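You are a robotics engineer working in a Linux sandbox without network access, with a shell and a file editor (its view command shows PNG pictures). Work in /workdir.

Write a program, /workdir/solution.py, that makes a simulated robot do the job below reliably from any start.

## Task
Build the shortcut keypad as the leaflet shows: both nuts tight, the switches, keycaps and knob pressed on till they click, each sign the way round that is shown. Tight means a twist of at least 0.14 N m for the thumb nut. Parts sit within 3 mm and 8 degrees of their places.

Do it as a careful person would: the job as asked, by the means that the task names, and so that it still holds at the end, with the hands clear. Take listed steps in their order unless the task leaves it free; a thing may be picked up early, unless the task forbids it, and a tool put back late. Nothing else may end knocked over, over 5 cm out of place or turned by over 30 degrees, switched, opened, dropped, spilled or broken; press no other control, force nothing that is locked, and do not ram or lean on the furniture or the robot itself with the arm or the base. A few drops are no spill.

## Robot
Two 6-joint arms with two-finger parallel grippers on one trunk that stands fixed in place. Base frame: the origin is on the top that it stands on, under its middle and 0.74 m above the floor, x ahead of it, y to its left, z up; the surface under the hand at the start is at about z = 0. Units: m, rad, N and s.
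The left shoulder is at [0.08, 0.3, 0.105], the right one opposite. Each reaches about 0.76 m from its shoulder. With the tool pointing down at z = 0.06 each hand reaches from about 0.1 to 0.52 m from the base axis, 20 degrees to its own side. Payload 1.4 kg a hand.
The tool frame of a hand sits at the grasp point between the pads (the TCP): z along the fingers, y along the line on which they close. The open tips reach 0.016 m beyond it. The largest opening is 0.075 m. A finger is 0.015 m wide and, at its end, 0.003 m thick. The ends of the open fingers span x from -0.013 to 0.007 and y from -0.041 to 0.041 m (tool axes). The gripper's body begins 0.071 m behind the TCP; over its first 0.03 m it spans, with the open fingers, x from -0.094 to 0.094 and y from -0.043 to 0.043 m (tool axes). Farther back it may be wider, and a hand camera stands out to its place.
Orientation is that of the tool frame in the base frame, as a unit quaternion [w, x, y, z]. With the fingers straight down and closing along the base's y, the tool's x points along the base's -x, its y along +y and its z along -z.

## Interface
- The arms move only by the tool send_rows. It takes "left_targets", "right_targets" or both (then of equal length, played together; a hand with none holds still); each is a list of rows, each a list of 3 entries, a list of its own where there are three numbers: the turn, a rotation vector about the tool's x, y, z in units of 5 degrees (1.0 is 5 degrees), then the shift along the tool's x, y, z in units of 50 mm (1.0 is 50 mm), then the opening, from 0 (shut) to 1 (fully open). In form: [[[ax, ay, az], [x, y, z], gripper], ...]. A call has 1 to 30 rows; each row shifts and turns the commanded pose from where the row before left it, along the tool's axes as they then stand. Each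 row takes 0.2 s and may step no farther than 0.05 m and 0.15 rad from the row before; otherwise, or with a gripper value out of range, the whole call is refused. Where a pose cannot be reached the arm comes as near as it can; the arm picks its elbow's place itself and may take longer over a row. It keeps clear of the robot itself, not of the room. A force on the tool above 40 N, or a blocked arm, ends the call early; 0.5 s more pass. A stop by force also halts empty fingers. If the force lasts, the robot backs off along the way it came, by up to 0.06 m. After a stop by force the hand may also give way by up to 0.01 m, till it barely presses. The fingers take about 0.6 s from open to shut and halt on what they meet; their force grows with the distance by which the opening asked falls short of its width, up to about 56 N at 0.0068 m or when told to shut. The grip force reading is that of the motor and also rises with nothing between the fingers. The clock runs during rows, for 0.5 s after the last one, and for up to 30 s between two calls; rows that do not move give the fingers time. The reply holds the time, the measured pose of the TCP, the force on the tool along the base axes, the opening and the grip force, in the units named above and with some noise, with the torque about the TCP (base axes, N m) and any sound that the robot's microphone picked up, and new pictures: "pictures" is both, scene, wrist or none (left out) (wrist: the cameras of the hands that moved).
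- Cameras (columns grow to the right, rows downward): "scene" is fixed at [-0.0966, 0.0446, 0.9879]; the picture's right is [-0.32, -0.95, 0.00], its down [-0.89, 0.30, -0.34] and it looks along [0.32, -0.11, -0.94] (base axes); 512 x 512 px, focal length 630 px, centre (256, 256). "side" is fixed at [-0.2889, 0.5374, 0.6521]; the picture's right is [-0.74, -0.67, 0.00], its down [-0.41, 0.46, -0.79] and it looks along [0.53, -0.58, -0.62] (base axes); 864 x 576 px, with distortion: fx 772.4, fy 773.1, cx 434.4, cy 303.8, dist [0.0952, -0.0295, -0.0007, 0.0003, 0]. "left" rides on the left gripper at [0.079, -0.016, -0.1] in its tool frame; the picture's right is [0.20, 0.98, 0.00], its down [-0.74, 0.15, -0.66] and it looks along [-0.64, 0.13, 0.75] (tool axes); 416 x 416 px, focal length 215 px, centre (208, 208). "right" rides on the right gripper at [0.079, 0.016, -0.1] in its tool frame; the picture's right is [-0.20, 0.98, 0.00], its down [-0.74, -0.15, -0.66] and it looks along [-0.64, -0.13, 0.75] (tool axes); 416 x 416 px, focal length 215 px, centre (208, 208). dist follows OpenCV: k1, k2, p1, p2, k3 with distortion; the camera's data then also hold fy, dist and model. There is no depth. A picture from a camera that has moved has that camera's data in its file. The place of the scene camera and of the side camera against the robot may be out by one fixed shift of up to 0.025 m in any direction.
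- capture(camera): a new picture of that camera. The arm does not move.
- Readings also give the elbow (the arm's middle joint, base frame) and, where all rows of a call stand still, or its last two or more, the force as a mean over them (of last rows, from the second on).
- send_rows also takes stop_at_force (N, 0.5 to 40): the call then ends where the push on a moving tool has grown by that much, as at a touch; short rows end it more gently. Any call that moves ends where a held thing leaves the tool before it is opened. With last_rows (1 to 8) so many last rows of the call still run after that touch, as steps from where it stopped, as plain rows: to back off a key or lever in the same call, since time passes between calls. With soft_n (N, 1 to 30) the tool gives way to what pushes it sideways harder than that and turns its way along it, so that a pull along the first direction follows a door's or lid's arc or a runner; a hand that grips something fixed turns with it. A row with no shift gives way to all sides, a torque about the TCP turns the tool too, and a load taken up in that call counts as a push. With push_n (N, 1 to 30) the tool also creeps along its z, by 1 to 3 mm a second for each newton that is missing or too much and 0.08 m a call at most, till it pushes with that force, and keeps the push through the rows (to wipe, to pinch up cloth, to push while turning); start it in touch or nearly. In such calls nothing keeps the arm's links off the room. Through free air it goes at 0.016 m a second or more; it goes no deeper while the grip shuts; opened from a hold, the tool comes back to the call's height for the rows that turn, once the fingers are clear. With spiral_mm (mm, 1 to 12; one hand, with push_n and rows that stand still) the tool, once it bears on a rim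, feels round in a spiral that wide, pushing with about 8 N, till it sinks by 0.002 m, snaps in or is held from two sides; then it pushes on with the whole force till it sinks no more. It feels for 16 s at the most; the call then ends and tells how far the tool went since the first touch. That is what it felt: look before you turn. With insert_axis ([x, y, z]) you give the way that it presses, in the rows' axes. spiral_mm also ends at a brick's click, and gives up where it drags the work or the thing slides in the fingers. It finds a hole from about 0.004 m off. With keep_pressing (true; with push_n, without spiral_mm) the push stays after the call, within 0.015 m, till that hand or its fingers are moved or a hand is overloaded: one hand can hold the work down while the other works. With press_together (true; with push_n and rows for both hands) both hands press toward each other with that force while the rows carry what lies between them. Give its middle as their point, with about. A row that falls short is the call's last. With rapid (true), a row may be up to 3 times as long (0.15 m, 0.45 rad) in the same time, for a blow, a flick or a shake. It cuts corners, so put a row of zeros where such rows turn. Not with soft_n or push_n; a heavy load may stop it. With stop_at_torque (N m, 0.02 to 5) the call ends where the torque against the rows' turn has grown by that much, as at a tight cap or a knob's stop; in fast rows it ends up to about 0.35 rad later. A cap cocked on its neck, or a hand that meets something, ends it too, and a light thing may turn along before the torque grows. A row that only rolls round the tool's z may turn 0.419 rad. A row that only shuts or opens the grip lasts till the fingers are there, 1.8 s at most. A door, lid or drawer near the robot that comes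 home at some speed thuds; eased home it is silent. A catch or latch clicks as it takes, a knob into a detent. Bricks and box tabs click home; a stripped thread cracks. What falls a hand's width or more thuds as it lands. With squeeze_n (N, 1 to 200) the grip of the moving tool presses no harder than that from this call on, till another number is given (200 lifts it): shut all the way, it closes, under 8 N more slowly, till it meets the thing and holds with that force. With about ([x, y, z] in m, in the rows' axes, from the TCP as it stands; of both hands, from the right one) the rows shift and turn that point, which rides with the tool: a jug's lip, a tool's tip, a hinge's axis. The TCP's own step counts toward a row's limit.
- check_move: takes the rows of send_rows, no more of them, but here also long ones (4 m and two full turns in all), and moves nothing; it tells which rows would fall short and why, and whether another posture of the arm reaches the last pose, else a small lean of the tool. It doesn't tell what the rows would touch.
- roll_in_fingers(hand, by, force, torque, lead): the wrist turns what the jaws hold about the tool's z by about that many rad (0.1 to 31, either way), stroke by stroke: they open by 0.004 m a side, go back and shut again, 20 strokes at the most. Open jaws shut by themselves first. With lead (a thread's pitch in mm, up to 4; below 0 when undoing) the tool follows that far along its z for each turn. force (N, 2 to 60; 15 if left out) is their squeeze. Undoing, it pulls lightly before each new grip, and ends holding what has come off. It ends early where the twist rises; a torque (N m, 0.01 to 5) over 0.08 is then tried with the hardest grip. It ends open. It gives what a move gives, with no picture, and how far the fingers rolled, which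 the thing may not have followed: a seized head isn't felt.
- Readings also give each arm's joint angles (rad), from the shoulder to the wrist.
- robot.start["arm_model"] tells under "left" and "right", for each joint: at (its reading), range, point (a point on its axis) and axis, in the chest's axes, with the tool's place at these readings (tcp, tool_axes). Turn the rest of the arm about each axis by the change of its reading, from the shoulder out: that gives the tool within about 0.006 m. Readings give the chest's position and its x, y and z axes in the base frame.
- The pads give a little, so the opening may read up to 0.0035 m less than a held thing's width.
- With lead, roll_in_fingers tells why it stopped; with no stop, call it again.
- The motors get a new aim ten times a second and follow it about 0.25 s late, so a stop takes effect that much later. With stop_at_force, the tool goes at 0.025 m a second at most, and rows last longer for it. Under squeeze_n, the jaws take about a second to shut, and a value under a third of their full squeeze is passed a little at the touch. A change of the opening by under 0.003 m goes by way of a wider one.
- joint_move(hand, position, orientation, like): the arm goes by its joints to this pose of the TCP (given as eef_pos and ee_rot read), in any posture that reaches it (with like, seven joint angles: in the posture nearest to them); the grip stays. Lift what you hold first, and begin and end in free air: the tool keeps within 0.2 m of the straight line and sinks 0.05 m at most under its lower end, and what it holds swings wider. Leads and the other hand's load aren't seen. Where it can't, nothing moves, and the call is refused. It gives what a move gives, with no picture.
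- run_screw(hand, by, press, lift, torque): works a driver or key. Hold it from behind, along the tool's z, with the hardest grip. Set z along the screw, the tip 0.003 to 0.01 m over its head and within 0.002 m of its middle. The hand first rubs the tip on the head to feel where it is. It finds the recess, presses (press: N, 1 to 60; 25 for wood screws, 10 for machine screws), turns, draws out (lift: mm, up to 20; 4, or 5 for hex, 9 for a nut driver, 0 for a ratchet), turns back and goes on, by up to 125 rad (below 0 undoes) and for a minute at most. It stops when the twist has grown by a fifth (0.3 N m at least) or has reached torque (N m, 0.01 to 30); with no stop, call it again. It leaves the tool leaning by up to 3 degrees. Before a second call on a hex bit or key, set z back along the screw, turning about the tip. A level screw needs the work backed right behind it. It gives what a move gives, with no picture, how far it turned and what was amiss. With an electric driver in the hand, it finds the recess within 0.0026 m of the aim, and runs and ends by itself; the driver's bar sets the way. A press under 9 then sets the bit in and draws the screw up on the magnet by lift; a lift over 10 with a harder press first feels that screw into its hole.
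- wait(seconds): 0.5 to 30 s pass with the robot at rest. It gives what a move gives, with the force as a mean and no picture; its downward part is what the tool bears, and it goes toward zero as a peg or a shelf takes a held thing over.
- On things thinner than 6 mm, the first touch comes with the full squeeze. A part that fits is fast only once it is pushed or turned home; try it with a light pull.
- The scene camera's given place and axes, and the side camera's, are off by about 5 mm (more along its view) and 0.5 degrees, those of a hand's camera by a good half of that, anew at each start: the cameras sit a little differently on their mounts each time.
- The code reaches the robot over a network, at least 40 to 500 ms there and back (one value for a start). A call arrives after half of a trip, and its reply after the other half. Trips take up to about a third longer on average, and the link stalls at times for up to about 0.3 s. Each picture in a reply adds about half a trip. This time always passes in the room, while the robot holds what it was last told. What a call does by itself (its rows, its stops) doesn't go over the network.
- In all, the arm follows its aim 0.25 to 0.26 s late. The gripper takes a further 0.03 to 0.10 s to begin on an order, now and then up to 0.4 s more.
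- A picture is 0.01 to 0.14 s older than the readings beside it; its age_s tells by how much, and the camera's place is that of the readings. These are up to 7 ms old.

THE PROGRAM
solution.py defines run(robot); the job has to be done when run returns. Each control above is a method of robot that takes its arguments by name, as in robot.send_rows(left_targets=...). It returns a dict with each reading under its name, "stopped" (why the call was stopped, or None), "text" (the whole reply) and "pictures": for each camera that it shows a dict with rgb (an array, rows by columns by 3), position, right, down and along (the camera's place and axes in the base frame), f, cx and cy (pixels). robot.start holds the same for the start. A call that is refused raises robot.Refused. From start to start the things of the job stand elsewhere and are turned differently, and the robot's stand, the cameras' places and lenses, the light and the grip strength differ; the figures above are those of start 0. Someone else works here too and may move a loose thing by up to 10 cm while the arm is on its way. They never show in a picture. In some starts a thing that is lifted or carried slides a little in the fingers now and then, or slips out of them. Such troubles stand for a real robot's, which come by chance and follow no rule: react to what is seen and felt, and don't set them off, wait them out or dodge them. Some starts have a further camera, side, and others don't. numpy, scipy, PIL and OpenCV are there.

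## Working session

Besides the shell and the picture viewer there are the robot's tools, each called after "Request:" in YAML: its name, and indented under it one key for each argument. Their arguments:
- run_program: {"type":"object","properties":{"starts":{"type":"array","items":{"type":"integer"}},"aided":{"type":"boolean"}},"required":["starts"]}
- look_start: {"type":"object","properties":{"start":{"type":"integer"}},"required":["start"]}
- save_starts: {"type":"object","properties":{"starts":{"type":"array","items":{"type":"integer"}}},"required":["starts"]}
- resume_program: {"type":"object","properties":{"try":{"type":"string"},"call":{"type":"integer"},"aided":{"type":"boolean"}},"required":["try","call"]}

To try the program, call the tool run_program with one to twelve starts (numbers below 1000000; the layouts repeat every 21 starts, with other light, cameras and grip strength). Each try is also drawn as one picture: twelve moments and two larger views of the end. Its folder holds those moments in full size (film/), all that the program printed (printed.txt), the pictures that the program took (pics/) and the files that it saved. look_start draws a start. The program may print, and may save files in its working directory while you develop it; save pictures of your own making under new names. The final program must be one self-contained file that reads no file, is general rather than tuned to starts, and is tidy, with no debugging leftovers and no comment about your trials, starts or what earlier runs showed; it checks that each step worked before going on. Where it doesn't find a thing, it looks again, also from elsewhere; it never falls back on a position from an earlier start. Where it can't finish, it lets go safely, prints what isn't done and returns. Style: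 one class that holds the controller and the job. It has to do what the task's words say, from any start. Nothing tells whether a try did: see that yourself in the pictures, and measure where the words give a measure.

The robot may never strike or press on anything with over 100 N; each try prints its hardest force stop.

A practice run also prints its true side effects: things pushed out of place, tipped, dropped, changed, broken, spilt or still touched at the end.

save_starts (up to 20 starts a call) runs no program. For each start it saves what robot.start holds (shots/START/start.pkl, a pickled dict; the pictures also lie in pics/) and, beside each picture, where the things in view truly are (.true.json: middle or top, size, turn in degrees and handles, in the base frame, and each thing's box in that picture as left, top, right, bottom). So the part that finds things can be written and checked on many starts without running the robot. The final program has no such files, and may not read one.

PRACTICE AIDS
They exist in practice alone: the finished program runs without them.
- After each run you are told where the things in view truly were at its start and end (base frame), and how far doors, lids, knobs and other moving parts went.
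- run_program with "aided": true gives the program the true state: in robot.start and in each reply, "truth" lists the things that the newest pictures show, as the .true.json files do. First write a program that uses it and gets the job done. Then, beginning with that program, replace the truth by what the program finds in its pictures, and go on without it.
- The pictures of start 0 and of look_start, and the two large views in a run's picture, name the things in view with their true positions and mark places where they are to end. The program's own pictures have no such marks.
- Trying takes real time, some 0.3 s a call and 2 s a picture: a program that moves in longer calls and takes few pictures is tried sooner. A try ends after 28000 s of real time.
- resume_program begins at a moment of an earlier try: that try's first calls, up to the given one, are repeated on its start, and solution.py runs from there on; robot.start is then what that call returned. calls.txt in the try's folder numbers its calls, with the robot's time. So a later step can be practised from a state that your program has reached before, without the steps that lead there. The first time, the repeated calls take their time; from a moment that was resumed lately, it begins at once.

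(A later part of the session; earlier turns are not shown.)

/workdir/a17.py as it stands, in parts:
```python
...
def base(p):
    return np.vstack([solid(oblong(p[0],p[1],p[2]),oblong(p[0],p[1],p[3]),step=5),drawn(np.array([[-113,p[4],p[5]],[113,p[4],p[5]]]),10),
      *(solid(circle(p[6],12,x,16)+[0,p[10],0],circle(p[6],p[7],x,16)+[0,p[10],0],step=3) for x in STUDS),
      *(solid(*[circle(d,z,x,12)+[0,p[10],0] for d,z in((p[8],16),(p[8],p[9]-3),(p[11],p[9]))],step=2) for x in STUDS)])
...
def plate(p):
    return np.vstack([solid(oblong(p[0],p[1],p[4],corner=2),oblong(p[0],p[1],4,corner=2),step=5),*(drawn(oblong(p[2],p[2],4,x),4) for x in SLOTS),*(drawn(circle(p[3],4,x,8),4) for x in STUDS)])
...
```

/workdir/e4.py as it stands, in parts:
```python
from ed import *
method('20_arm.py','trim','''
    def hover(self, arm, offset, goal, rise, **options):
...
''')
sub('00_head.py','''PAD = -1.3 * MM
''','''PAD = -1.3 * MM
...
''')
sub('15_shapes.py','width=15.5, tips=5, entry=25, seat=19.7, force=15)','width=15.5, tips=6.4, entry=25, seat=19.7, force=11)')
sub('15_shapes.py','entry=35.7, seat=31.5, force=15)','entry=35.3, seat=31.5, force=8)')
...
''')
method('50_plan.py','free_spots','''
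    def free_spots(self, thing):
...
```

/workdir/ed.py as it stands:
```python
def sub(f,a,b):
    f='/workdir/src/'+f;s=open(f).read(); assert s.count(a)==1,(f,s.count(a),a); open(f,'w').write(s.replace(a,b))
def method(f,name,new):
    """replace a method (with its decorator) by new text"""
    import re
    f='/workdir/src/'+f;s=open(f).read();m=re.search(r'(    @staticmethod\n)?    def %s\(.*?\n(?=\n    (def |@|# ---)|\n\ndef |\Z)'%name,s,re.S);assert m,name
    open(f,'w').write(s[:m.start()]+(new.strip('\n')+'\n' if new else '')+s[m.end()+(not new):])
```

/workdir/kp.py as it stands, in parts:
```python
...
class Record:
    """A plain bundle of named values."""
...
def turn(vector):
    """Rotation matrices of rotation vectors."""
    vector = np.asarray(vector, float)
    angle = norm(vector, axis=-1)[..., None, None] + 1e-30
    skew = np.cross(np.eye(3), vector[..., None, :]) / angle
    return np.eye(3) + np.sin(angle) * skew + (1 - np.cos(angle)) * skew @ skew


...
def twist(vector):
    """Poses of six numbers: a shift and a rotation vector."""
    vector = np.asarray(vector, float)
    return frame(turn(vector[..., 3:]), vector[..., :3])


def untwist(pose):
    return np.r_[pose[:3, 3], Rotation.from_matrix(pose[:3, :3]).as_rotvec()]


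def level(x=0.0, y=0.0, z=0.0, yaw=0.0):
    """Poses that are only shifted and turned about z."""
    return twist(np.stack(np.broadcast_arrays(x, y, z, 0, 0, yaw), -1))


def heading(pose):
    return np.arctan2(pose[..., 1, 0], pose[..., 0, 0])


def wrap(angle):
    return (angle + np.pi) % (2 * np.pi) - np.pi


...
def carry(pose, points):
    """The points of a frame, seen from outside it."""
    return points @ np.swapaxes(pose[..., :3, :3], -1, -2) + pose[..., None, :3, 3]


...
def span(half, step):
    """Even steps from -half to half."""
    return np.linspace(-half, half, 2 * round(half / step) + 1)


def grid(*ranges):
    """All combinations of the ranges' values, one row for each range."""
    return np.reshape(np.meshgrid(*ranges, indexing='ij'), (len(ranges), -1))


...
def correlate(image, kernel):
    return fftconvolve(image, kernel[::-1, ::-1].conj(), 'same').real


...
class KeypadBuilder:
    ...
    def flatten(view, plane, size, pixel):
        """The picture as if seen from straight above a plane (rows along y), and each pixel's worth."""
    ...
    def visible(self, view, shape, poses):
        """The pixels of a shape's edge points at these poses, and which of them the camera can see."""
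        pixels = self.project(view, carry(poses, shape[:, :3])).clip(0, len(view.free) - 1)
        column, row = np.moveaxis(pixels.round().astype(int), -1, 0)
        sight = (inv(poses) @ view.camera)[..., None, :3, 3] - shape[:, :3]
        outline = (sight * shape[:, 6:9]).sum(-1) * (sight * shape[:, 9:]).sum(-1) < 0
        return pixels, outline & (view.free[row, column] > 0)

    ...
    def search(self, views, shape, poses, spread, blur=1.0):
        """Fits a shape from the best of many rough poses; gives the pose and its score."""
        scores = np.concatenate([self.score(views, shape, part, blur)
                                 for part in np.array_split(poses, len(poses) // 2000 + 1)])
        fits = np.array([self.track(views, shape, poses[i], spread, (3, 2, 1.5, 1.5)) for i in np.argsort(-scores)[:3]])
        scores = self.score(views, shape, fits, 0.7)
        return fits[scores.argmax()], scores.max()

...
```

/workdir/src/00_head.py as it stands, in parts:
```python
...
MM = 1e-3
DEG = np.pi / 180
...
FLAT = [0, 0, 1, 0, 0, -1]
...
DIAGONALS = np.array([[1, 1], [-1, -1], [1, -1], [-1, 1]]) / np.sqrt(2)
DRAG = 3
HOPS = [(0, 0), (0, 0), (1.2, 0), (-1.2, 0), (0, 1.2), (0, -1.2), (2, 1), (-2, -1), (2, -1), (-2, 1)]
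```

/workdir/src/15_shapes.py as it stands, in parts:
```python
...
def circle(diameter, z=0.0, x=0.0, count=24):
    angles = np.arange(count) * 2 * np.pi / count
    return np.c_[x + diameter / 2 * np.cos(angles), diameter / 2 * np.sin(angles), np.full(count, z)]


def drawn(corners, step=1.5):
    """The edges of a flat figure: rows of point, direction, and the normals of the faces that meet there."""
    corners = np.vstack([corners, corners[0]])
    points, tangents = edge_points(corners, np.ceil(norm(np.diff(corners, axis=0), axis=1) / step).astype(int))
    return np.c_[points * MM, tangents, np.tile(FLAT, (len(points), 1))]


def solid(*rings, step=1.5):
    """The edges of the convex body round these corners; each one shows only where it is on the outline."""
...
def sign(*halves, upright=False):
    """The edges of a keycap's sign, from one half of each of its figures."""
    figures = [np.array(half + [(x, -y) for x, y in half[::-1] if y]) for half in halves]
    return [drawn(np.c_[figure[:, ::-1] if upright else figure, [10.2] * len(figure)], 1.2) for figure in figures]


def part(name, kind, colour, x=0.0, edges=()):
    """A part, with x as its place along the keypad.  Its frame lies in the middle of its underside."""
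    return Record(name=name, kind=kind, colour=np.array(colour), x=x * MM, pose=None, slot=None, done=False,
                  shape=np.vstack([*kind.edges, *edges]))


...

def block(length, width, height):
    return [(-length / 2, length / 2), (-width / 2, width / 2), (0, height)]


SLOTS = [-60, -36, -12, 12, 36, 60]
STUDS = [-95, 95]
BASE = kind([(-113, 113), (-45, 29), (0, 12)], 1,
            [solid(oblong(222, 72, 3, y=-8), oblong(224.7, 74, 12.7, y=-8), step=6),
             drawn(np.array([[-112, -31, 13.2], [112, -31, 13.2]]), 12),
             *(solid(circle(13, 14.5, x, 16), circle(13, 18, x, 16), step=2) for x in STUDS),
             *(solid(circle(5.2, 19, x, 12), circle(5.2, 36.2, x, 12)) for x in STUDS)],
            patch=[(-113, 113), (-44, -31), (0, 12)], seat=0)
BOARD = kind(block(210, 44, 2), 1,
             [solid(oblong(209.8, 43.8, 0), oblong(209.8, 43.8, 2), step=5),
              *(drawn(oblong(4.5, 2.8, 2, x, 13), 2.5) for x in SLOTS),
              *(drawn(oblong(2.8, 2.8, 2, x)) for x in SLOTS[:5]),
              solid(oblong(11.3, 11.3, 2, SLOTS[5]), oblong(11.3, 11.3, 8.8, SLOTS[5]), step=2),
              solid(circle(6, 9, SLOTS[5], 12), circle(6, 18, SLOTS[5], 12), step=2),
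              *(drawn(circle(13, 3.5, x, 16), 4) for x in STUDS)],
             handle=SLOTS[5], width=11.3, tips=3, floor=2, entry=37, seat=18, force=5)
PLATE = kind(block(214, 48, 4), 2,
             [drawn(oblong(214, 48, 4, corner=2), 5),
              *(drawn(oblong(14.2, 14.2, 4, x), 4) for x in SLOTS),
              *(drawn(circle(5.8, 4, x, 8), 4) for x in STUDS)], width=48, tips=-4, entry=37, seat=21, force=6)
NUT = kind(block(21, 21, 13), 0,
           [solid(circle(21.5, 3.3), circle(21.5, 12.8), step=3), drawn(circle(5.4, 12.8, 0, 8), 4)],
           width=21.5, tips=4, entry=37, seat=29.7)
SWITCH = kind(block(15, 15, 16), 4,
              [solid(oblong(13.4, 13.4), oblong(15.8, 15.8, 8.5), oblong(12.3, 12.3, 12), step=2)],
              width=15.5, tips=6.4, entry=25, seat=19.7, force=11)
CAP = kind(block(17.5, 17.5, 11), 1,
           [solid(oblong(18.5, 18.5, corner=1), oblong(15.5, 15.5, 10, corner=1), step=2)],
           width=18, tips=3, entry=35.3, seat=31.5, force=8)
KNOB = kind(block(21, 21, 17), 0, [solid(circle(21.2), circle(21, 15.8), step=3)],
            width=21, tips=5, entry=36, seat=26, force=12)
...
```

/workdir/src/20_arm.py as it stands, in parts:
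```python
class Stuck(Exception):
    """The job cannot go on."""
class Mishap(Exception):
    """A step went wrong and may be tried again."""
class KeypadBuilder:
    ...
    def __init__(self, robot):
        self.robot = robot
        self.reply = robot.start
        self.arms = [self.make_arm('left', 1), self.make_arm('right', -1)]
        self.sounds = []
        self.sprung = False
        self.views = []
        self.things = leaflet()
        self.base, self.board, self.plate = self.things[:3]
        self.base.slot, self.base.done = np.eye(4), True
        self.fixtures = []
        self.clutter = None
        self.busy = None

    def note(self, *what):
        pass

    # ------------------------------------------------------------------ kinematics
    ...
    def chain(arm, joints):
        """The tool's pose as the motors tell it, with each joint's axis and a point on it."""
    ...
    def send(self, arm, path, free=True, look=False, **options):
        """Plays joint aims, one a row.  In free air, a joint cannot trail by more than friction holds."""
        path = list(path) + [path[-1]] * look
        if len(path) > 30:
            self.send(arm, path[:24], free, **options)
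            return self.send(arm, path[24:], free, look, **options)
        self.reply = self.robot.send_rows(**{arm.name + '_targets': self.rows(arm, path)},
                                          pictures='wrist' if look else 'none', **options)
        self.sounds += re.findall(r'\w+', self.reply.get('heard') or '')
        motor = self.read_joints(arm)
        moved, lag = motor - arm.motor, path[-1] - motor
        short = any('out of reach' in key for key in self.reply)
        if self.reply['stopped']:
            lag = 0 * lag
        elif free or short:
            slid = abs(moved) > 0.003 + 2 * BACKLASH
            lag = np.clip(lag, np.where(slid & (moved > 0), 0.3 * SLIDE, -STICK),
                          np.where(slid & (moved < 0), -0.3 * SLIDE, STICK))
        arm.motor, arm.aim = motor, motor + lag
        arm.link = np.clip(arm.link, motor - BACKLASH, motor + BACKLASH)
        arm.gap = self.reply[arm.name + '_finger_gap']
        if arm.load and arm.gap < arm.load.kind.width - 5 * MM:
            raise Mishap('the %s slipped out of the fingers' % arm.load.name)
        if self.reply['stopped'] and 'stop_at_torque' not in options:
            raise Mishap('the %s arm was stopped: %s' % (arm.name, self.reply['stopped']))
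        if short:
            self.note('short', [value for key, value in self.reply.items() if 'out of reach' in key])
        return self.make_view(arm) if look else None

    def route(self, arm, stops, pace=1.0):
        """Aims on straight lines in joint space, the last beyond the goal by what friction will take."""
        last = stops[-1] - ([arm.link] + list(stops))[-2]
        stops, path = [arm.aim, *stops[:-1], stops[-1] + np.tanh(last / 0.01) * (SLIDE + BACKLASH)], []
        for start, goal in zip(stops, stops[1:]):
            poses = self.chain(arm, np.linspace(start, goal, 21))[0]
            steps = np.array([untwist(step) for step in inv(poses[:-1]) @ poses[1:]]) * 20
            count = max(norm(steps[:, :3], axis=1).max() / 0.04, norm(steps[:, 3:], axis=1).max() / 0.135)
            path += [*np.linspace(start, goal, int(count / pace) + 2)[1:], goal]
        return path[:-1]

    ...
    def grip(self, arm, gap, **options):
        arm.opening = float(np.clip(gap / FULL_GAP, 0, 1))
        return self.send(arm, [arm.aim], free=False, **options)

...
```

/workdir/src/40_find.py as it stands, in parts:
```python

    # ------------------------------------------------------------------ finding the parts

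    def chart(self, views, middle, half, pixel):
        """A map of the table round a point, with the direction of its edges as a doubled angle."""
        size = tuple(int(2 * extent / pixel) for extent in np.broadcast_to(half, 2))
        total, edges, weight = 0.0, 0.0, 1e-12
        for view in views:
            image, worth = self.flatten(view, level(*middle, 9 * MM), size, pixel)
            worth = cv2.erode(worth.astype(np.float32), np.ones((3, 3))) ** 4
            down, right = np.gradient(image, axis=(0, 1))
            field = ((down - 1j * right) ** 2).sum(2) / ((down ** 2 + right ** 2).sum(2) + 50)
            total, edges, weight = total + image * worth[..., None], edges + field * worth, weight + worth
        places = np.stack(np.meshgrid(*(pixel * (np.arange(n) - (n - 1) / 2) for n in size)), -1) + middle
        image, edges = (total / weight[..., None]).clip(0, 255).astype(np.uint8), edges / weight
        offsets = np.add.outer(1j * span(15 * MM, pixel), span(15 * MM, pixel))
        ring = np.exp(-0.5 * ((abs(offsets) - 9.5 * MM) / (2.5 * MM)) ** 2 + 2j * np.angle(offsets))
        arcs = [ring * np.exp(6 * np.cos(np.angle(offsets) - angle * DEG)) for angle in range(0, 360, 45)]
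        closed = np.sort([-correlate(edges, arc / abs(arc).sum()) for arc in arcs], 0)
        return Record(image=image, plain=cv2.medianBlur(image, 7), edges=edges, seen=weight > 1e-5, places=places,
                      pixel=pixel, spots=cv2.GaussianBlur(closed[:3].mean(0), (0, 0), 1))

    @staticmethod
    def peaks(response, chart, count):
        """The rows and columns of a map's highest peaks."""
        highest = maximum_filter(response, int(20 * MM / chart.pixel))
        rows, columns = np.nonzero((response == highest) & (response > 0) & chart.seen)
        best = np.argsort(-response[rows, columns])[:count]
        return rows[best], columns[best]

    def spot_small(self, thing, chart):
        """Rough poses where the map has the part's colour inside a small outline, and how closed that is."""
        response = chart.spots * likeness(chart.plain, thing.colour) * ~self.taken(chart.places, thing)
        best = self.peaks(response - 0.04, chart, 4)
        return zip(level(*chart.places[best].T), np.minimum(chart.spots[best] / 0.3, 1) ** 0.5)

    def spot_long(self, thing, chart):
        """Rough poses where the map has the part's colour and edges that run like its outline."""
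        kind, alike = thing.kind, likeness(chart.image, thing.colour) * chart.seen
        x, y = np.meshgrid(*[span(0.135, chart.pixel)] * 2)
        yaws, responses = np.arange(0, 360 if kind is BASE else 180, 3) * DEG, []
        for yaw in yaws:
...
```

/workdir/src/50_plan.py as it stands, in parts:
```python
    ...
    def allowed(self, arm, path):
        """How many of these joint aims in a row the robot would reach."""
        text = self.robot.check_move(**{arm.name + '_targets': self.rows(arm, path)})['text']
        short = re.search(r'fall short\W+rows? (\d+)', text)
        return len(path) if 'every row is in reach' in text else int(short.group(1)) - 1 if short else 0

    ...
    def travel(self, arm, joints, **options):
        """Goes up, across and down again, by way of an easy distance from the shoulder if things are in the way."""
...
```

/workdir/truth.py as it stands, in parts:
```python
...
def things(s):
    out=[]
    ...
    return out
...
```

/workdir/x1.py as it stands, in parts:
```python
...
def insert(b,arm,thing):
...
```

View /workdir/view/a.png

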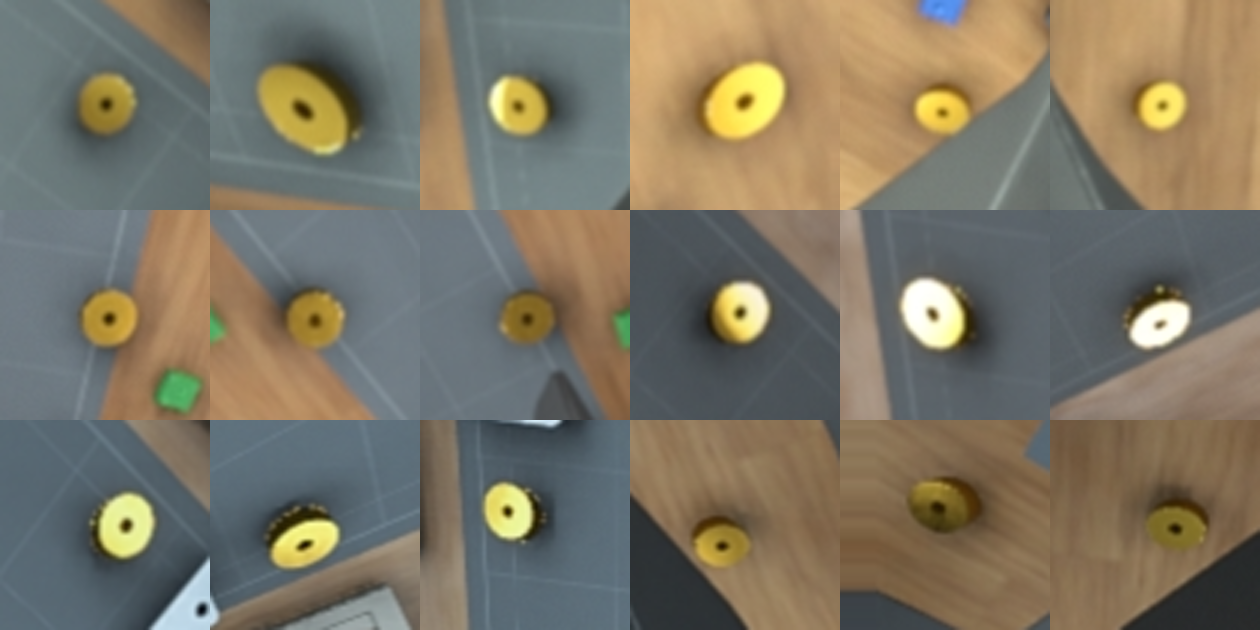

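```bash
cd /workdir; cp -r src src_053
grep -h ' before ' runs/053*/log.txt | awk '{print $4}' | sort -n | awk '{a[NR]=$1} END{for(i=1;i<=20;i++) printf "%s ",a[i]; print "| n",NR,"median",a[int(NR/2)]}'
grep -h -A1 ' before ' runs/053*/log.txt | grep -v '^--' | paste - - | awk '$4<0.3' | cut -c1-150 | head -20; ls runs/053_start82/pics | head -8; cat runs/053_start82/log.txt | tail -20 | cut -c1-150; cat rp.py | head -30
```

```text
0.24 0.24 0.25 0.25 0.25 0.25 0.26 0.26 0.26 0.26 0.27 0.27 0.27 0.27 0.28 0.28 0.29 0.29 0.29 0.29 | n 114 median 0.42
159 313s before 0.29 [0.3 0.8 -0.0 0.0 -0.0 0.2] #18	160 315s gap 20.9 [-1.4 1.0 -2.2] | z0-14 t2
359 671s before 0.27 [1.2 3.2 0.1 0.0 0.0 0.2] #27	360 673s gap 24.9 [2.4 -2.3 -0.1] | z25-38 t0
396 743s before 0.25 [0.6 1.5 0.0 -0.0 -0.0 -0.3] #30	397 745s gap 24.7 [1.6 0.0 -0.7] | z25-38 t0
431 813s before 0.25 [-2.1 2.0 0.0 0.0 -0.0 -0.2] #33	432 815s gap 23.5 [-0.6 -2.9 -1.0] | z25-38 t0
469 886s before 0.29 [-0.8 1.3 0.1 0.0 0.0 0.8] #36	470 888s gap 23.6 [-0.9 -1.3 1.3] | z25-38 t0
508 963s before 0.26 [2.4 2.7 0.0 -0.0 -0.0 0.3] #39	509 964s gap 24.6 [4.0 -1.2 -0.2] | z25-38 t0
549 1040s before 0.27 [1.5 0.8 0.0 0.0 -0.0 0.6] #42	550 1042s gap 23.5 [2.4 0.3 -0.0] | z25-38 t0
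587 1112s before 0.28 [1.1 2.2 0.1 0.0 0.0 0.7] #45	588 1114s gap 24.5 [0.8 -0.8 0.0] | z25-38 t0
624 1186s before 0.27 [2.0 3.6 0.1 0.0 0.0 -1.1] #48	625 1187s gap 23.5 [2.1 -1.8 -0.1] | z25-38 t0
661 1258s before 0.26 [1.6 1.3 0.0 0.0 -0.0 -0.0] #51	662 1260s gap 23.6 [1.4 0.5 -0.5] | z25-38 t0
208 320s before 0.25 [1.0 -2.6 -0.6 1.5 1.3 0.6] #26	209 322s gap 4.6 [-0.1 0.4 -1.2] | z13-40 t7
580 819s before 0.29 [-1.0 0.7 0.0 0.0 0.0 -0.5] #57	581 821s gap 23.6 [-2.5 -3.7 3.2] | z25-38 t0
693 989s before 0.28 [0.3 -1.4 -0.0 -0.0 0.0 -0.2] #65	694 990s gap 23.4 [-0.8 -2.1 2.9] | z25-38 t0
722 1032s before 0.29 [-1.0 3.7 0.1 -0.0 0.0 -0.7] #67	723 1033s gap 23.8 [-2.0 -5.6 1.1] | z25-38 t0
457 658s before 0.27 [0.9 0.4 -0.0 0.0 0.0 -0.2] #27	458 659s gap 24.7 [-0.2 -0.2 -1.2] | z25-38 t0
502 726s before 0.24 [1.0 3.4 0.0 0.0 0.0 0.4] #30	503 728s gap 24.7 [2.6 -0.5 -2.5] | z25-38 t0
661 983s before 0.24 [-2.6 1.1 -0.1 -0.0 -0.0 0.6] #41	662 985s gap 24.7 [-2.6 -0.3 -0.7] | z25-38 t0
698 1048s before 0.26 [-1.0 1.0 -0.1 0.0 -0.0 -0.3] #44	699 1050s gap 24.7 [-1.3 -0.9 -1.0] | z25-38 t0
736 1114s before 0.25 [-0.6 0.7 0.0 0.0 -0.0 -0.4] #47	737 1116s gap 24.7 [0.0 0.3 0.1] | z25-38 t0
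772 1178s before 0.26 [-0.2 1.7 -0.0 -0.0 -0.0 -0.0] #50	773 1180s gap 24.5 [-0.5 -0.9 -1.0] | z25-38 t0
000_left.json
000_left.png
000_right.json
000_right.png
000_scene.json
000_scene.png
000_side.json
000_side.png
Traceback (most recent call last):
  File "/workdir/dv.py", line 59, in session
    try: (job or cls.build)(b)
         ~~~~~~~~~~~~~~~~~~^^^
  File "/workdir/kp.py", line 1541, in build
    self.find_parts()
    ~~~~~~~~~~~~~~~^^
  File "/workdir/kp.py", line 860, in find_parts
    if not fits and not self.locate(thing):
                        ~~~~~~~~~~~^^^^^^^
  File "/workdir/kp.py", line 898, in locate
    views = [self.travel(view.arm, view.joints, look=True) for view in self.views if view in earlier]
             ~~~~~~~~~~~^^^^^^^^^^^^^^^^^^^^^^^^^^^^^^^^^^
  File "/workdir/kp.py", line 978, in travel
    costs = [self.crowding(carry(self.tool(arm, sweep), points), arm.load, 0.015).max() + len(way)
             ~~~~~~~~~~~~~^^^^^^^^^^^^^^^^^^^^^^^^^^^^^^^^^^^^^^^^^^^^^^^^^^^^^^^
  File "/workdir/kp.py", line 939, in crowding
    nearest[low] = np.hypot(self.clutter.query(points[low][:, :2], distance_upper_bound=margin)[0],
                            ^^^^^^^^^^^^^^^^^^
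AttributeError: 'NoneType' object has no attribute 'query'
# replay the arm bookkeeping of a run: rp.py run cp lo hi
from dv import *
def load(run,cp):
    b=object.__new__(KeypadBuilder);vars(b).update(pickle.load(open(glob.glob('runs/'+run)[0]+'/cp_%s.pkl'%cp,'rb')));return rekind(b)
if __name__=='__main__':
  b=load(sys.argv[1],sys.argv[2]);L=pickle.load(open(glob.glob('runs/'+sys.argv[1])[0]+'/log.pkl','rb'));prev=None
  for i in range(int(sys.argv[3]),int(sys.argv[4])):
    n,k,r=L[i]
    if n!='send_rows': continue
    a=b.arms['right_targets' in k];b.reply=r;q=b.read_joints(a);rows=k[a.name+'_targets']
    if prev is not None:
        P=b.chain(a,prev)[0];Q=P
        for w,t,g in rows: Q=Q@twist(np.r_[np.array(t)*.05,np.array(w)*5*DEG])
        d=untwist(inv(P)@Q);d=np.r_[P[:3,:3]@d[:3],P[:3,:3]@d[3:]]
        print(i,len(rows),'daim',fmt(np.linalg.solve(b.jacobian(a,prev),d)*1e3),'dq',fmt((q-prev)*1e3),'F',r[a.name+'_wrist_force'])
    prev=q
```

```bash
cd /workdir; cat > p1.py <<'E'
from ed import *
# ---- head
sub('00_head.py','''DRAG = 3
HOPS = [(0, 0), (0, 0), (1.2, 0), (-1.2, 0), (0, 1.2), (0, -1.2), (2, 1), (-2, -1), (2, -1), (-2, 1)]
''','''ROLL = 72 * DEG
TABLE = (0.26, 0.0), (0.32, 0.7)
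''')
# ---- shapes
s=open('src/15_shapes.py').read()
a=s.index('def part(');b=s.index('def block(')
s=s[:a]+'''def part(name, kind, *colours, x=0.0, marks=()):
    """A part, with x as its place along the keypad.  Its frame lies in the middle of its underside."""
    forms = [Record(kind=kind, shape=np.vstack([*kind.edges, *marks])),
             *(Record(kind=lying, shape=np.vstack(lying.edges)) for lying in kind.tumbled)]
    return Record(name=name, colours=np.array(colours), x=x * MM, forms=forms, **vars(forms[0]),
                  pose=None, slot=None, done=False, upset=False, turned=0.0, tried=[])


def likeness(colours, wanted):
    """How like one of the wanted colours these are, from 0 to 1.  Light and glare change much but the hue."""
    colours = colours.clip(0)[..., None, :]
    chroma, own = ((rgb @ np.exp(2j * np.pi / 3 * np.arange(3))) for rgb in (colours, wanted))
    change = (chroma - own) * np.exp(-1j * np.angle(own))
    shade = np.log((colours.mean(-1) + 20) / (wanted.mean(-1) + 20))
    misfit = np.stack([change.real / (20 + 0.6 * abs(own)), change.imag / (18 + 0.12 * abs(own)), shade / 0.85])
    return 1 / (1 + norm(misfit, axis=0).min(-1) ** 4)


def kind(size, turns, edges, patch=None, force=3, dip=0.0, upright=True, **lengths):
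    """What parts of a kind share.  So many turns leave it the same, and its patch has the part's colour.

    handle, width: where along it the fingers hold it, and how far apart.
    floor, tips: how far above its underside the fingers come down beside it, and where they grip.
    entry, seat: the height of its underside where it first meets the keypad, and where it ends.
    lead, dip: where along it that first meeting is, and by what angle that end is lowered for it.
    lever: how far from there a wrong turn matters.
    """
    low, high = np.array(size).T * MM
    patch = np.array(patch or size).T * MM
    lengths = dict.fromkeys(['handle', 'floor', 'entry', 'seat', 'lead', 'lever'], 0) | lengths
    return Record(middle=(low + high) / 2, half=(high - low) / 2, top=high[2], turns=turns, edges=edges,
                  patch=Record(middle=patch.mean(0), half=(patch[1] - patch[0]) / 2), long=high[0] > 0.1,
                  force=force, dip=dip, upright=upright, tumbled=[],
                  **{name: length * MM for name, length in lengths.items()})


def tumbled(upright, angle, *edges):
    """The kind that a part belongs to when it has rolled over by so many degrees, with its top toward x."""
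    shape = np.vstack(edges).reshape(-1, 4, 3)
    flat = abs(shape[:, 2:, 2]).min(1) == 1
    shape = shape @ turn([0, angle * DEG, 0]).T
    shape[flat, 3] = [0, 0, -1]
    low, high = shape[:, 0].min(0), shape[:, 0].max(0)
    shape[:, 0] -= [(low[0] + high[0]) / 2, 0, low[2]]
    turns = 1 if angle < 180 else upright.turns and 4
    return kind(block(*(high - low) / MM), turns, [shape.reshape(-1, 12)], upright=False,
                width=upright.width / MM, tips=1.5)


'''+s[b:]
open('src/15_shapes.py','w').write(s)
sub('15_shapes.py','''def drawn(corners, step=1.5):
    """The edges of a flat figure: rows of point, direction, and the normals of the faces that meet there."""''','''def drawn(corners, step=1.5, facing=1):
    """The edges of a flat figure that faces up or down.  Each row holds a point, the edge's direction and two
    normals; the point shows where just one of these faces the camera."""''')
sub('15_shapes.py','np.tile(FLAT, (len(points), 1))]\n\n\ndef solid','np.tile([0, 0, facing, 0, 0, -1], (len(points), 1))]\n\n\ndef solid')
sub('15_shapes.py',"(0, 12)], seat=0)","(0, 12)])")
sub('15_shapes.py',"handle=SLOTS[5], width=11.3, tips=3, floor=2, entry=37, seat=18, force=5)","handle=SLOTS[5], width=11.3, tips=3, floor=2, entry=37, seat=18, force=5,\n             lead=STUDS[1], dip=1.5 * DEG, lever=50)")
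sub('15_shapes.py',"for x in STUDS)], width=48, tips=-4, entry=37, seat=21, force=6)","for x in STUDS)],\n             width=48, tips=-4, entry=37, seat=21, force=6, lever=107)")
sub('15_shapes.py',"seat=19.7, force=11)","seat=19.7, force=11, lever=7.5)")
sub('15_shapes.py',"seat=31.5, force=8)","seat=31.5, force=8, lever=9)")
s=open('src/15_shapes.py').read()
a=s.index('\n\n\nMAST = ')
s=s[:a]+'''
NUT.tumbled = [tumbled(NUT, angle, *NUT.edges) for angle in (90, 180)]
SWITCH.tumbled = [tumbled(SWITCH, 90, *SWITCH.edges)]
CAP.tumbled = [tumbled(CAP, angle, *CAP.edges) for angle in (98.5, 180)]
KNOB.tumbled = [tumbled(KNOB, angle, *KNOB.edges) for angle in (90, 180)]
MAST = solid(circle(100, 0, count=32), circle(100, 42, count=32), step=5)


def leaflet():
    """The parts in the order in which they are put together.  The middle switch is the first of the switches,
    as it sets the plate right for the others."""
    brass = (122, 102, 33), (235, 200, 85), (250, 240, 200)
    return [part('base', BASE, (160, 118, 88)),
            part('board', BOARD, (66, 136, 86)),
            part('plate', PLATE, (190, 198, 205)),
            part('first nut', NUT, *brass, x=STUDS[0]),
            part('second nut', NUT, *brass, x=STUDS[1]),
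            part('yellow switch', SWITCH, (218, 196, 58), x=SLOTS[2]),
            part('blue switch', SWITCH, (52, 101, 180), x=SLOTS[1]),
            part('red switch', SWITCH, (173, 57, 52), x=SLOTS[0]),
            part('green switch', SWITCH, (55, 126, 70), x=SLOTS[3]),
            part('brown switch', SWITCH, (115, 83, 61), x=SLOTS[4]),
            part('teal keycap', CAP, (70, 156, 155), x=SLOTS[0],
                 marks=sign([(-4.2, 3.7), (-2.2, 3.7)], [(-2.6, 0), (3.9, 3.9)])),
            part('orange keycap', CAP, (233, 141, 60), x=SLOTS[1], marks=sign([(-2.5, 3.4), (3.9, 0)])),
            part('purple keycap', CAP, (135, 105, 186), x=SLOTS[2],
                 marks=sign([(-5.1, 3.8), (0.2, 0)], [(-0.4, 3.8), (5.2, 0)])),
            part('pink keycap', CAP, (236, 164, 194), x=SLOTS[3],
                 marks=sign([(-3.8, 1.5), (-1.2, 1.5), (2.8, 4.2)])),
            part('cream keycap', CAP, (210, 210, 196), x=SLOTS[4],
                 marks=sign([(-3.7, 4.2), (-2.3, 4.2)], [(-0.6, 4.1), (4.2, 0)], upright=True)),
            part('knob', KNOB, (34, 36, 40), x=SLOTS[5])]
'''
open('src/15_shapes.py','w').write(s)
# ---- arm
sub('20_arm.py','''        self.sprung = False
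''','''        self.clicks = 0
        self.sprung = False
''')
sub('20_arm.py','''        self.base.slot, self.base.done = np.eye(4), True
        self.fixtures = []
        self.clutter = None
''','''        self.nuts = self.things[3:5]
        self.base.slot, self.base.done = np.eye(4), True
        self.fixtures = []
        self.clutter = cKDTree(np.empty((0, 2)))
        self.border = -1.0
''')
method('20_arm.py','rows','''
    def steps(self, arm, path):
        """The tool's shift and turn from each joint aim to the next."""
        poses = self.chain(arm, np.array(path))[0]
        return np.array([untwist(step) for step in inv(poses[:-1]) @ poses[1:]]).reshape(-1, 2, 3)

    def command(self, control, arm, path, **options):
        """Hands joint aims to a control as rows, and counts the clicks of parts that latch or spring out."""
        rows = [[(spin / (5 * DEG)).tolist(), (shift / 0.05).tolist(), arm.opening]
                for shift, spin in self.steps(arm, [arm.aim, *path])]
        try:
            reply = control(**{arm.name + '_targets': rows}, **options)
        except self.robot.Refused as refusal:
            raise Mishap('the robot refused a move: %s' % refusal) from None
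        heard = re.findall(r'\\w+', reply.get('heard') or '')
        self.sounds += heard
        self.clicks += heard.count('snap') - heard.count('pop')
        self.sprung |= 'pop' in heard
        return reply
''')
sub('20_arm.py','''        path = list(path) + [path[-1]] * look
        if len(path) > 30:
            self.send(arm, path[:24], free, **options)
            return self.send(arm, path[24:], free, look, **options)
        self.reply = self.robot.send_rows(**{arm.name + '_targets': self.rows(arm, path)},
                                          pictures='wrist' if look else 'none', **options)
        self.sounds += re.findall(r'\\w+', self.reply.get('heard') or '')
''','''        stops = [arm.aim, *path]
        counts = (norm(self.steps(arm, stops), axis=2) / [0.046, 0.142]).max(1) / (3 if options.get('rapid') else 1)
        path = [aim for start, goal, count in zip(stops, path, counts)
                for aim in np.linspace(start, goal, int(count) + 2)[1:]]
        if len(path) + look > 30:
            self.send(arm, path[:24], free, **options)
            return self.send(arm, path[24:], free, look, **options)
        self.reply = self.command(self.robot.send_rows, arm, path + path[-1:] * look,
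                                  pictures='wrist' if look else 'none', **options)
''')
sub('20_arm.py','''        if short:
            self.note('short', [value for key, value in self.reply.items() if 'out of reach' in key])
''','''        self.note('short?', [value for key, value in self.reply.items() if 'out of reach' in key])
''')
sub('20_arm.py','''            poses = self.chain(arm, np.linspace(start, goal, 21))[0]
            steps = np.array([untwist(step) for step in inv(poses[:-1]) @ poses[1:]]) * 20
            count = max(norm(steps[:, :3], axis=1).max() / 0.04, norm(steps[:, 3:], axis=1).max() / 0.135)
''','''            count = 20 * (norm(self.steps(arm, np.linspace(start, goal, 21)), axis=2) / [0.04, 0.135]).max()
''')
sub('20_arm.py','''    def note(self, *what):
        pass
''','''    shove = None  # DEV
    def note(self, *what): pass  # DEV
''')
sub('50_plan.py',"self.robot.check_move(**{arm.name + '_targets': self.rows(arm, path)})['text']","self.command(self.robot.check_move, arm, path)['text']")
# ---- finding
open('src/40_find.py','w').write('''
    # ------------------------------------------------------------------ finding the parts

    def chart(self, views, middle, half, pixel, floor=0.0):
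        """A map of what lies on a floor round a point, with the direction of its edges as a doubled angle."""
        size = tuple(int(2 * extent / pixel) for extent in np.broadcast_to(half, 2))
        total, edges, weight = 0.0, 0.0, 1e-12
        for view in views:
            image, worth = self.flatten(view, level(*middle, floor + 9 * MM), size, pixel)
            worth = cv2.erode(worth.astype(np.float32), np.ones((3, 3))) ** 4
            down, right = np.gradient(image, axis=(0, 1))
            field = ((down - 1j * right) ** 2).sum(2) / ((down ** 2 + right ** 2).sum(2) + 50)
            total, edges, weight = total + image * worth[..., None], edges + field * worth, weight + worth
        places = np.stack(np.meshgrid(*(pixel * (np.arange(n) - (n - 1) / 2) for n in size)), -1) + middle
        image, edges = (total / weight[..., None]).clip(0, 255).astype(np.uint8), edges / weight
        offsets = np.add.outer(1j * span(15 * MM, pixel), span(15 * MM, pixel))
        ring = np.exp(-0.5 * ((abs(offsets) - 9.5 * MM) / (2.5 * MM)) ** 2 + 2j * np.angle(offsets))
        arcs = [ring * np.exp(6 * np.cos(np.angle(offsets) - angle * DEG)) for angle in range(0, 360, 45)]
        closed = np.sort([-correlate(edges, arc / abs(arc).sum()) for arc in arcs], 0)
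        return Record(image=image, plain=cv2.medianBlur(image, 7), edges=edges, seen=weight > 1e-5, places=places,
                      pixel=pixel, floor=floor, spots=cv2.GaussianBlur(closed[:3].mean(0), (0, 0), 1))

    @staticmethod
    def peaks(response, chart, count):
        """The rows and columns of a map's highest peaks."""
        highest = maximum_filter(response, int(20 * MM / chart.pixel))
        rows, columns = np.nonzero((response == highest) & (response > 0) & chart.seen)
        best = np.argsort(-response[rows, columns])[:count]
        return rows[best], columns[best]

    def spot_small(self, thing, chart):
        """Rough poses where the map has the part's colour inside a small outline, and how closed that is."""
        free = ~self.taken(chart.places, thing, chart.floor > 0)
        best = self.peaks(chart.spots * likeness(chart.plain, thing.colours) * free - 0.04, chart, 5)
        return zip(level(*chart.places[best].T, chart.floor), np.minimum(chart.spots[best] / 0.3, 1) ** 0.5)

    def spot_long(self, thing, chart):
        """Rough poses where the map has the part's colour and edges that run like its outline."""
        kind, alike = thing.kind, likeness(chart.image, thing.colours) * chart.seen
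        x, y = np.meshgrid(*[span(0.135, chart.pixel)] * 2)
        yaws, responses = np.arange(0, 360 if kind is BASE else 180, 3) * DEG, []
        for yaw in yaws:
            own = np.stack([x, y], -1) @ turn([0, 0, yaw])[:2, :2]
            past = abs(own - kind.middle[:2]) - kind.half[:2]
            outline = np.exp(-0.5 * (past.max(2) / (3 * MM)) ** 2 + 2j * yaw) * np.where(past.argmax(2), 1, -2)
            outside = (abs(own - kind.patch.middle[:2]) - kind.patch.half[:2]).max(2)
            body = (outside < 0) - 0.5 * ((outside > 0) & (outside < kind.patch.half[1] / 2))
            responses.append(correlate(chart.edges, outline / abs(outline).sum()).clip(0)
                             * correlate(alike, body / body.sum()).clip(0))
        best = self.peaks(np.max(responses, 0), chart, 3)
        height = chart.floor + 5 * MM * (kind is not BASE)
        return level(*chart.places[best].T, height, yaws[np.argmax(responses, 0)[best]])

    @staticmethod
    def under(places, thing):
        own = (places - thing.pose[:2, 3]) @ thing.pose[:2, :2]
        return (abs(own - thing.kind.middle[:2]) < thing.kind.half[:2] + 4 * MM).all(-1)

    def taken(self, places, sought, on_keypad=False):
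        """Which places, on the table or on the keypad, belong to other parts or to the next kit."""
        taken = ~self.under(places, self.base) if on_keypad else places[..., 1] < self.border
        for thing in self.things:
            if thing is not sought and thing.pose is not None and not (on_keypad and thing.kind.long):
                taken = taken | self.under(places, thing)
        return taken

    def best_views(self, views, point, count):
        worths = np.array([self.flatten(view, level(*point), (5, 5), 4 * MM)[1].min() for view in views])
        return [views[i] for i in np.argsort(-worths)[:count] if worths[i] > 0.3 * worths.max()]

    def examine_small(self, thing, views, rough, closed=1.0):
        """Fits a small part near a rough pose, also lying over if it may have tumbled.  The fit tells how sure
        it is, from 0 to 1."""
        views, fits = self.best_views(views, rough[:3, 3], 3), [Record(sure=0.0)]
        for form in thing.forms[:None if thing.upset else 1] if views else []:
            x, y, yaw = grid(span(6, 1.5), span(6, 1.5), np.arange(0, 360 / (form.kind.turns or 360), 15))
            poses = level(rough[0, 3] + x * MM, rough[1, 3] + y * MM, rough[2, 3], yaw * DEG)
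            found = [self.search([view], form.shape, poses, [2, 2, 0.5, 0.1, 0.1, 8]) for view in views]
            sures = [closed * score * self.coloured(thing, form.kind, [view], pose)
                     for view, (pose, score) in zip(views, found)]
            fits.append(Record(**vars(form), sure=np.mean(sorted(sures)[-2:]), pose=found[np.argmax(sures)][0]))
        return max(fits, key=lambda fit: fit.sure)

    def examine_long(self, thing, views, rough):
        """The same for a long part, which may lie raised or aslant."""
        views = [view for view in views if self.visible(view, thing.shape, rough)[1].sum() > 40]
        views = sorted(views, key=lambda view: norm(view.camera[:3, 3] - rough[:3, 3]))[:4]
        if not views:
            return Record(sure=0.0)
        flat = thing.kind is BASE
        x, y, z, yaw = grid(span(8, 2), span(8 if flat else 4, 2), [0] if flat else [-5, 0, 5], span(2, 2))
        spread = [3, 3, 1, 0.3, 0.3, 2] if flat else [3, 3, 4, 10, 3, 2]
        pose, score = self.search(views, thing.shape, rough @ level(x * MM, y * MM, z * MM, yaw * DEG), spread, 1.3)
        for pitch in (-24, 24) if not flat else ():
            other = self.search(views, thing.shape, pose @ level((pitch + span(2, 1)) * MM), spread)
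            if other[1] > 1.05 * score:
                pose, score = other
                break
        return Record(sure=score * self.coloured(thing, thing.kind, views, pose), pose=pose)

    def coloured(self, thing, kind, views, pose):
        """How well the pictures show a part's colour where the part would be."""
        length, width = (kind.patch.half[:2] * 1.6 / MM).astype(int)
        plane = pose @ level(*kind.patch.middle[:2], min(kind.top, 9 * MM))
        patches = [self.flatten(view, plane, (length, width), MM) for view in views]
        colours = np.vstack([image[worth > 0] for image, worth in patches])
        return np.percentile(likeness(colours, thing.colours), 70) if len(colours) > 20 else 0.0

    def find(self, thing, views, chart):
        """All that may be the part on a map.  What a hand has gone to in vain before counts for less."""
        if thing.kind.long:
            fits = [self.examine_long(thing, views, rough @ level(yaw=yaw))
                    for rough in self.spot_long(thing, chart) for yaw in (0, np.pi)[:1 + (thing.kind is BOARD)]]
        else:
            fits = [self.examine_small(thing, views, *spot) for spot in self.spot_small(thing, chart)]
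        for fit, tool in itertools.product(fits, thing.tried):
            if fit.sure and norm((fit.pose - tool)[:2, 3]) < 15 * MM:
                fit.sure *= 0.88
        return [fit for fit in fits if fit.sure > (0.33 if thing.kind.long else 0.2)]

    @staticmethod
    def adopt(thing, fits):
        """Takes the surest of the fits for a part; gives whether there is one."""
        if fits:
            vars(thing).update(vars(max(fits, key=lambda fit: fit.sure)))
        return bool(fits)

    def find_parts(self):
        """Finds what it can in the survey, and what else stands on the table."""
        wide = self.chart(self.views, *TABLE, 3 * MM)
        self.find_robot()
        for thing in (self.plate, self.board, self.base):
            if not self.adopt(thing, self.find(thing, self.views, wide)) and not self.locate(thing):
                raise Stuck('the %s is nowhere to be seen' % thing.name)
            if thing is self.plate:
                self.find_neighbours(wide)
        near = self.chart(self.views, (0.24, self.plate.pose[1, 3]), (0.28, 0.39), 1.5 * MM)
        fits = [(fit, thing) for thing in self.things[3:] for fit in self.find(thing, self.views, near)]
        for fit, thing in sorted(fits, key=lambda pair: -pair[0].sure):
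            if thing.pose is None and not self.taken(fit.pose[:2, 3], thing):
                self.adopt(thing, [fit])
        grey = cv2.cvtColor(wide.image, cv2.COLOR_RGB2GRAY)
        known = maximum_filter(self.taken(wide.places, None), 3)
        self.clutter = cKDTree(wide.places[(grey < 0.72 * cv2.medianBlur(grey, 15)) & wide.seen & ~known])

    def find_robot(self):
        """Notes where the robot's mast and feet stand: as poses, half sizes and radii of rounded boxes."""
        views = [view for view in self.views if self.visible(view, MAST, np.eye(4))[1].sum() > 25]
        rough = level(*grid(span(21, 3), span(21, 3)) * MM)
        mast = self.search(views, MAST, rough, [3, 3, 1, 0.1, 0.1, 0.1], 1.3)[0]
        for height, radius in (0.05, 0.051), (0.1, 0.036), (0.4, 0.025):
            self.fixtures.append((mast, [0, 0, height], radius))
        for arm in self.arms:
            foot = twist(arm.errors[2]) @ level(*arm.points[0, :2])
            self.fixtures += [(foot, [0.033, 0.1, 0.003], 0), (foot, [0, 0, 0.14], 0.04)]

    def find_neighbours(self, chart):
        """Notes the leaflet, which leans behind the plate, and the next kit on the right."""
        white, (x, y) = chart.image.min(2).astype(np.float32), self.plate.pose[:2, 3]
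        feet = level(*grid(x + np.arange(30, 130, 2) * MM, y, 0, span(14, 1) * DEG))
        lines = [carry(feet, grid(side * MM, span(0.18, 0.005), 0).T)[..., :2] for side in (5, -5)]
        beyond, before = (cv2.remap(white, np.float32((line - chart.places[0, 0]) / chart.pixel), None,
                                    cv2.INTER_LINEAR) for line in lines)
        foot = feet[np.median(beyond - before, 1).argmax()]
        self.border = y - 0.39
        self.fixtures += [(foot @ twist([0, 0, 0, 0, 0.5, 0]) @ level(0.05, 0, 0.15), [0.05, 0.27, 0.17], 0),
                          (level(0.36, self.border - 0.36), [0.16, 0.36, 0.06], 0),
                          (level(0.36, self.border - 0.51), [0.16, 0.36, 0.11], 0)]

    def locate(self, thing):
        """Looks for a part again: round where it was, then all over the table, then from other places.  One
        that has been dropped may also lie on the keypad."""
        rounds = [(self.views, TABLE, aside) for aside in (0.12, -0.2)]
        if thing.pose is not None:
            middle = thing.pose[:2, 3]
            offs = [norm(view.camera[:2, 3] + 0.06 * view.camera[:2, 2] - middle) for view in self.views]
            rounds.insert(0, ([self.views[i] for i in np.argsort(offs)[:5]], (middle, 0.14 + thing.kind.half[0]), 0))
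        pixel = (3 if thing.kind.long else 1.5) * MM
        for earlier, area, aside in rounds:
            views = [self.travel(view.arm, view.joints - [aside, 0, 0, 0, 0, aside], look=True)
                     for view in self.views if view in earlier]
            charts = [self.chart(views, *area, pixel)]
            if thing.upset:
                charts += [self.chart(views, self.base.pose[:2, 3], 0.16, pixel, floor * MM) for floor in (12, 25)]
            if self.adopt(thing, [fit for chart in charts for fit in self.find(thing, views, chart)]):
                self.note('located', thing.name, thing.sure, thing.pose[:3, 3] / MM, [form.kind for form in thing.forms].index(thing.kind))
                return True
        thing.pose = None
        return False

    def confirm(self, thing, view):
        """Finds a part in a close picture, near where it was; of its equal poses, keeps the nearest."""
        examine = self.examine_long if thing.kind.long else self.examine_small
        fit, before = examine(thing, [view], thing.pose), heading(thing.pose)
        self.note('confirm', thing.name, fit.sure, (getattr(fit, 'pose', thing.pose) - thing.pose)[:3, 3] / MM, [form.kind for form in thing.forms].index(getattr(fit, 'kind', thing.kind)), view, getattr(fit, 'shape', thing.shape), getattr(fit, 'pose', thing.pose))
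        if fit.sure < (0.26 if thing.kind.long else 0.18):
            return False
        self.adopt(thing, [fit])
        step = 2 * np.pi / (thing.kind.turns or 1000)
        thing.pose = fit.pose @ level(yaw=step * round(wrap(before - heading(fit.pose)) / step))
        return True
''')
E
python p1.py; grep -n "colour\b" src/*.py dv.py | head
```

```text
src/15_shapes.py:60:    """What parts of a kind share.  So many turns leave it the same, and its patch has the part's colour.
src/40_find.py:32:        """Rough poses where the map has the part's colour inside a small outline, and how closed that is."""
src/40_find.py:38:        """Rough poses where the map has the part's colour and edges that run like its outline."""
src/40_find.py:102:        """How well the pictures show a part's colour where the part would be."""
dv.py:24:    for t,n in zip(b.things,leaflet()): t.kind,t.shape,t.colour=n.kind,n.shape,n.colour
```

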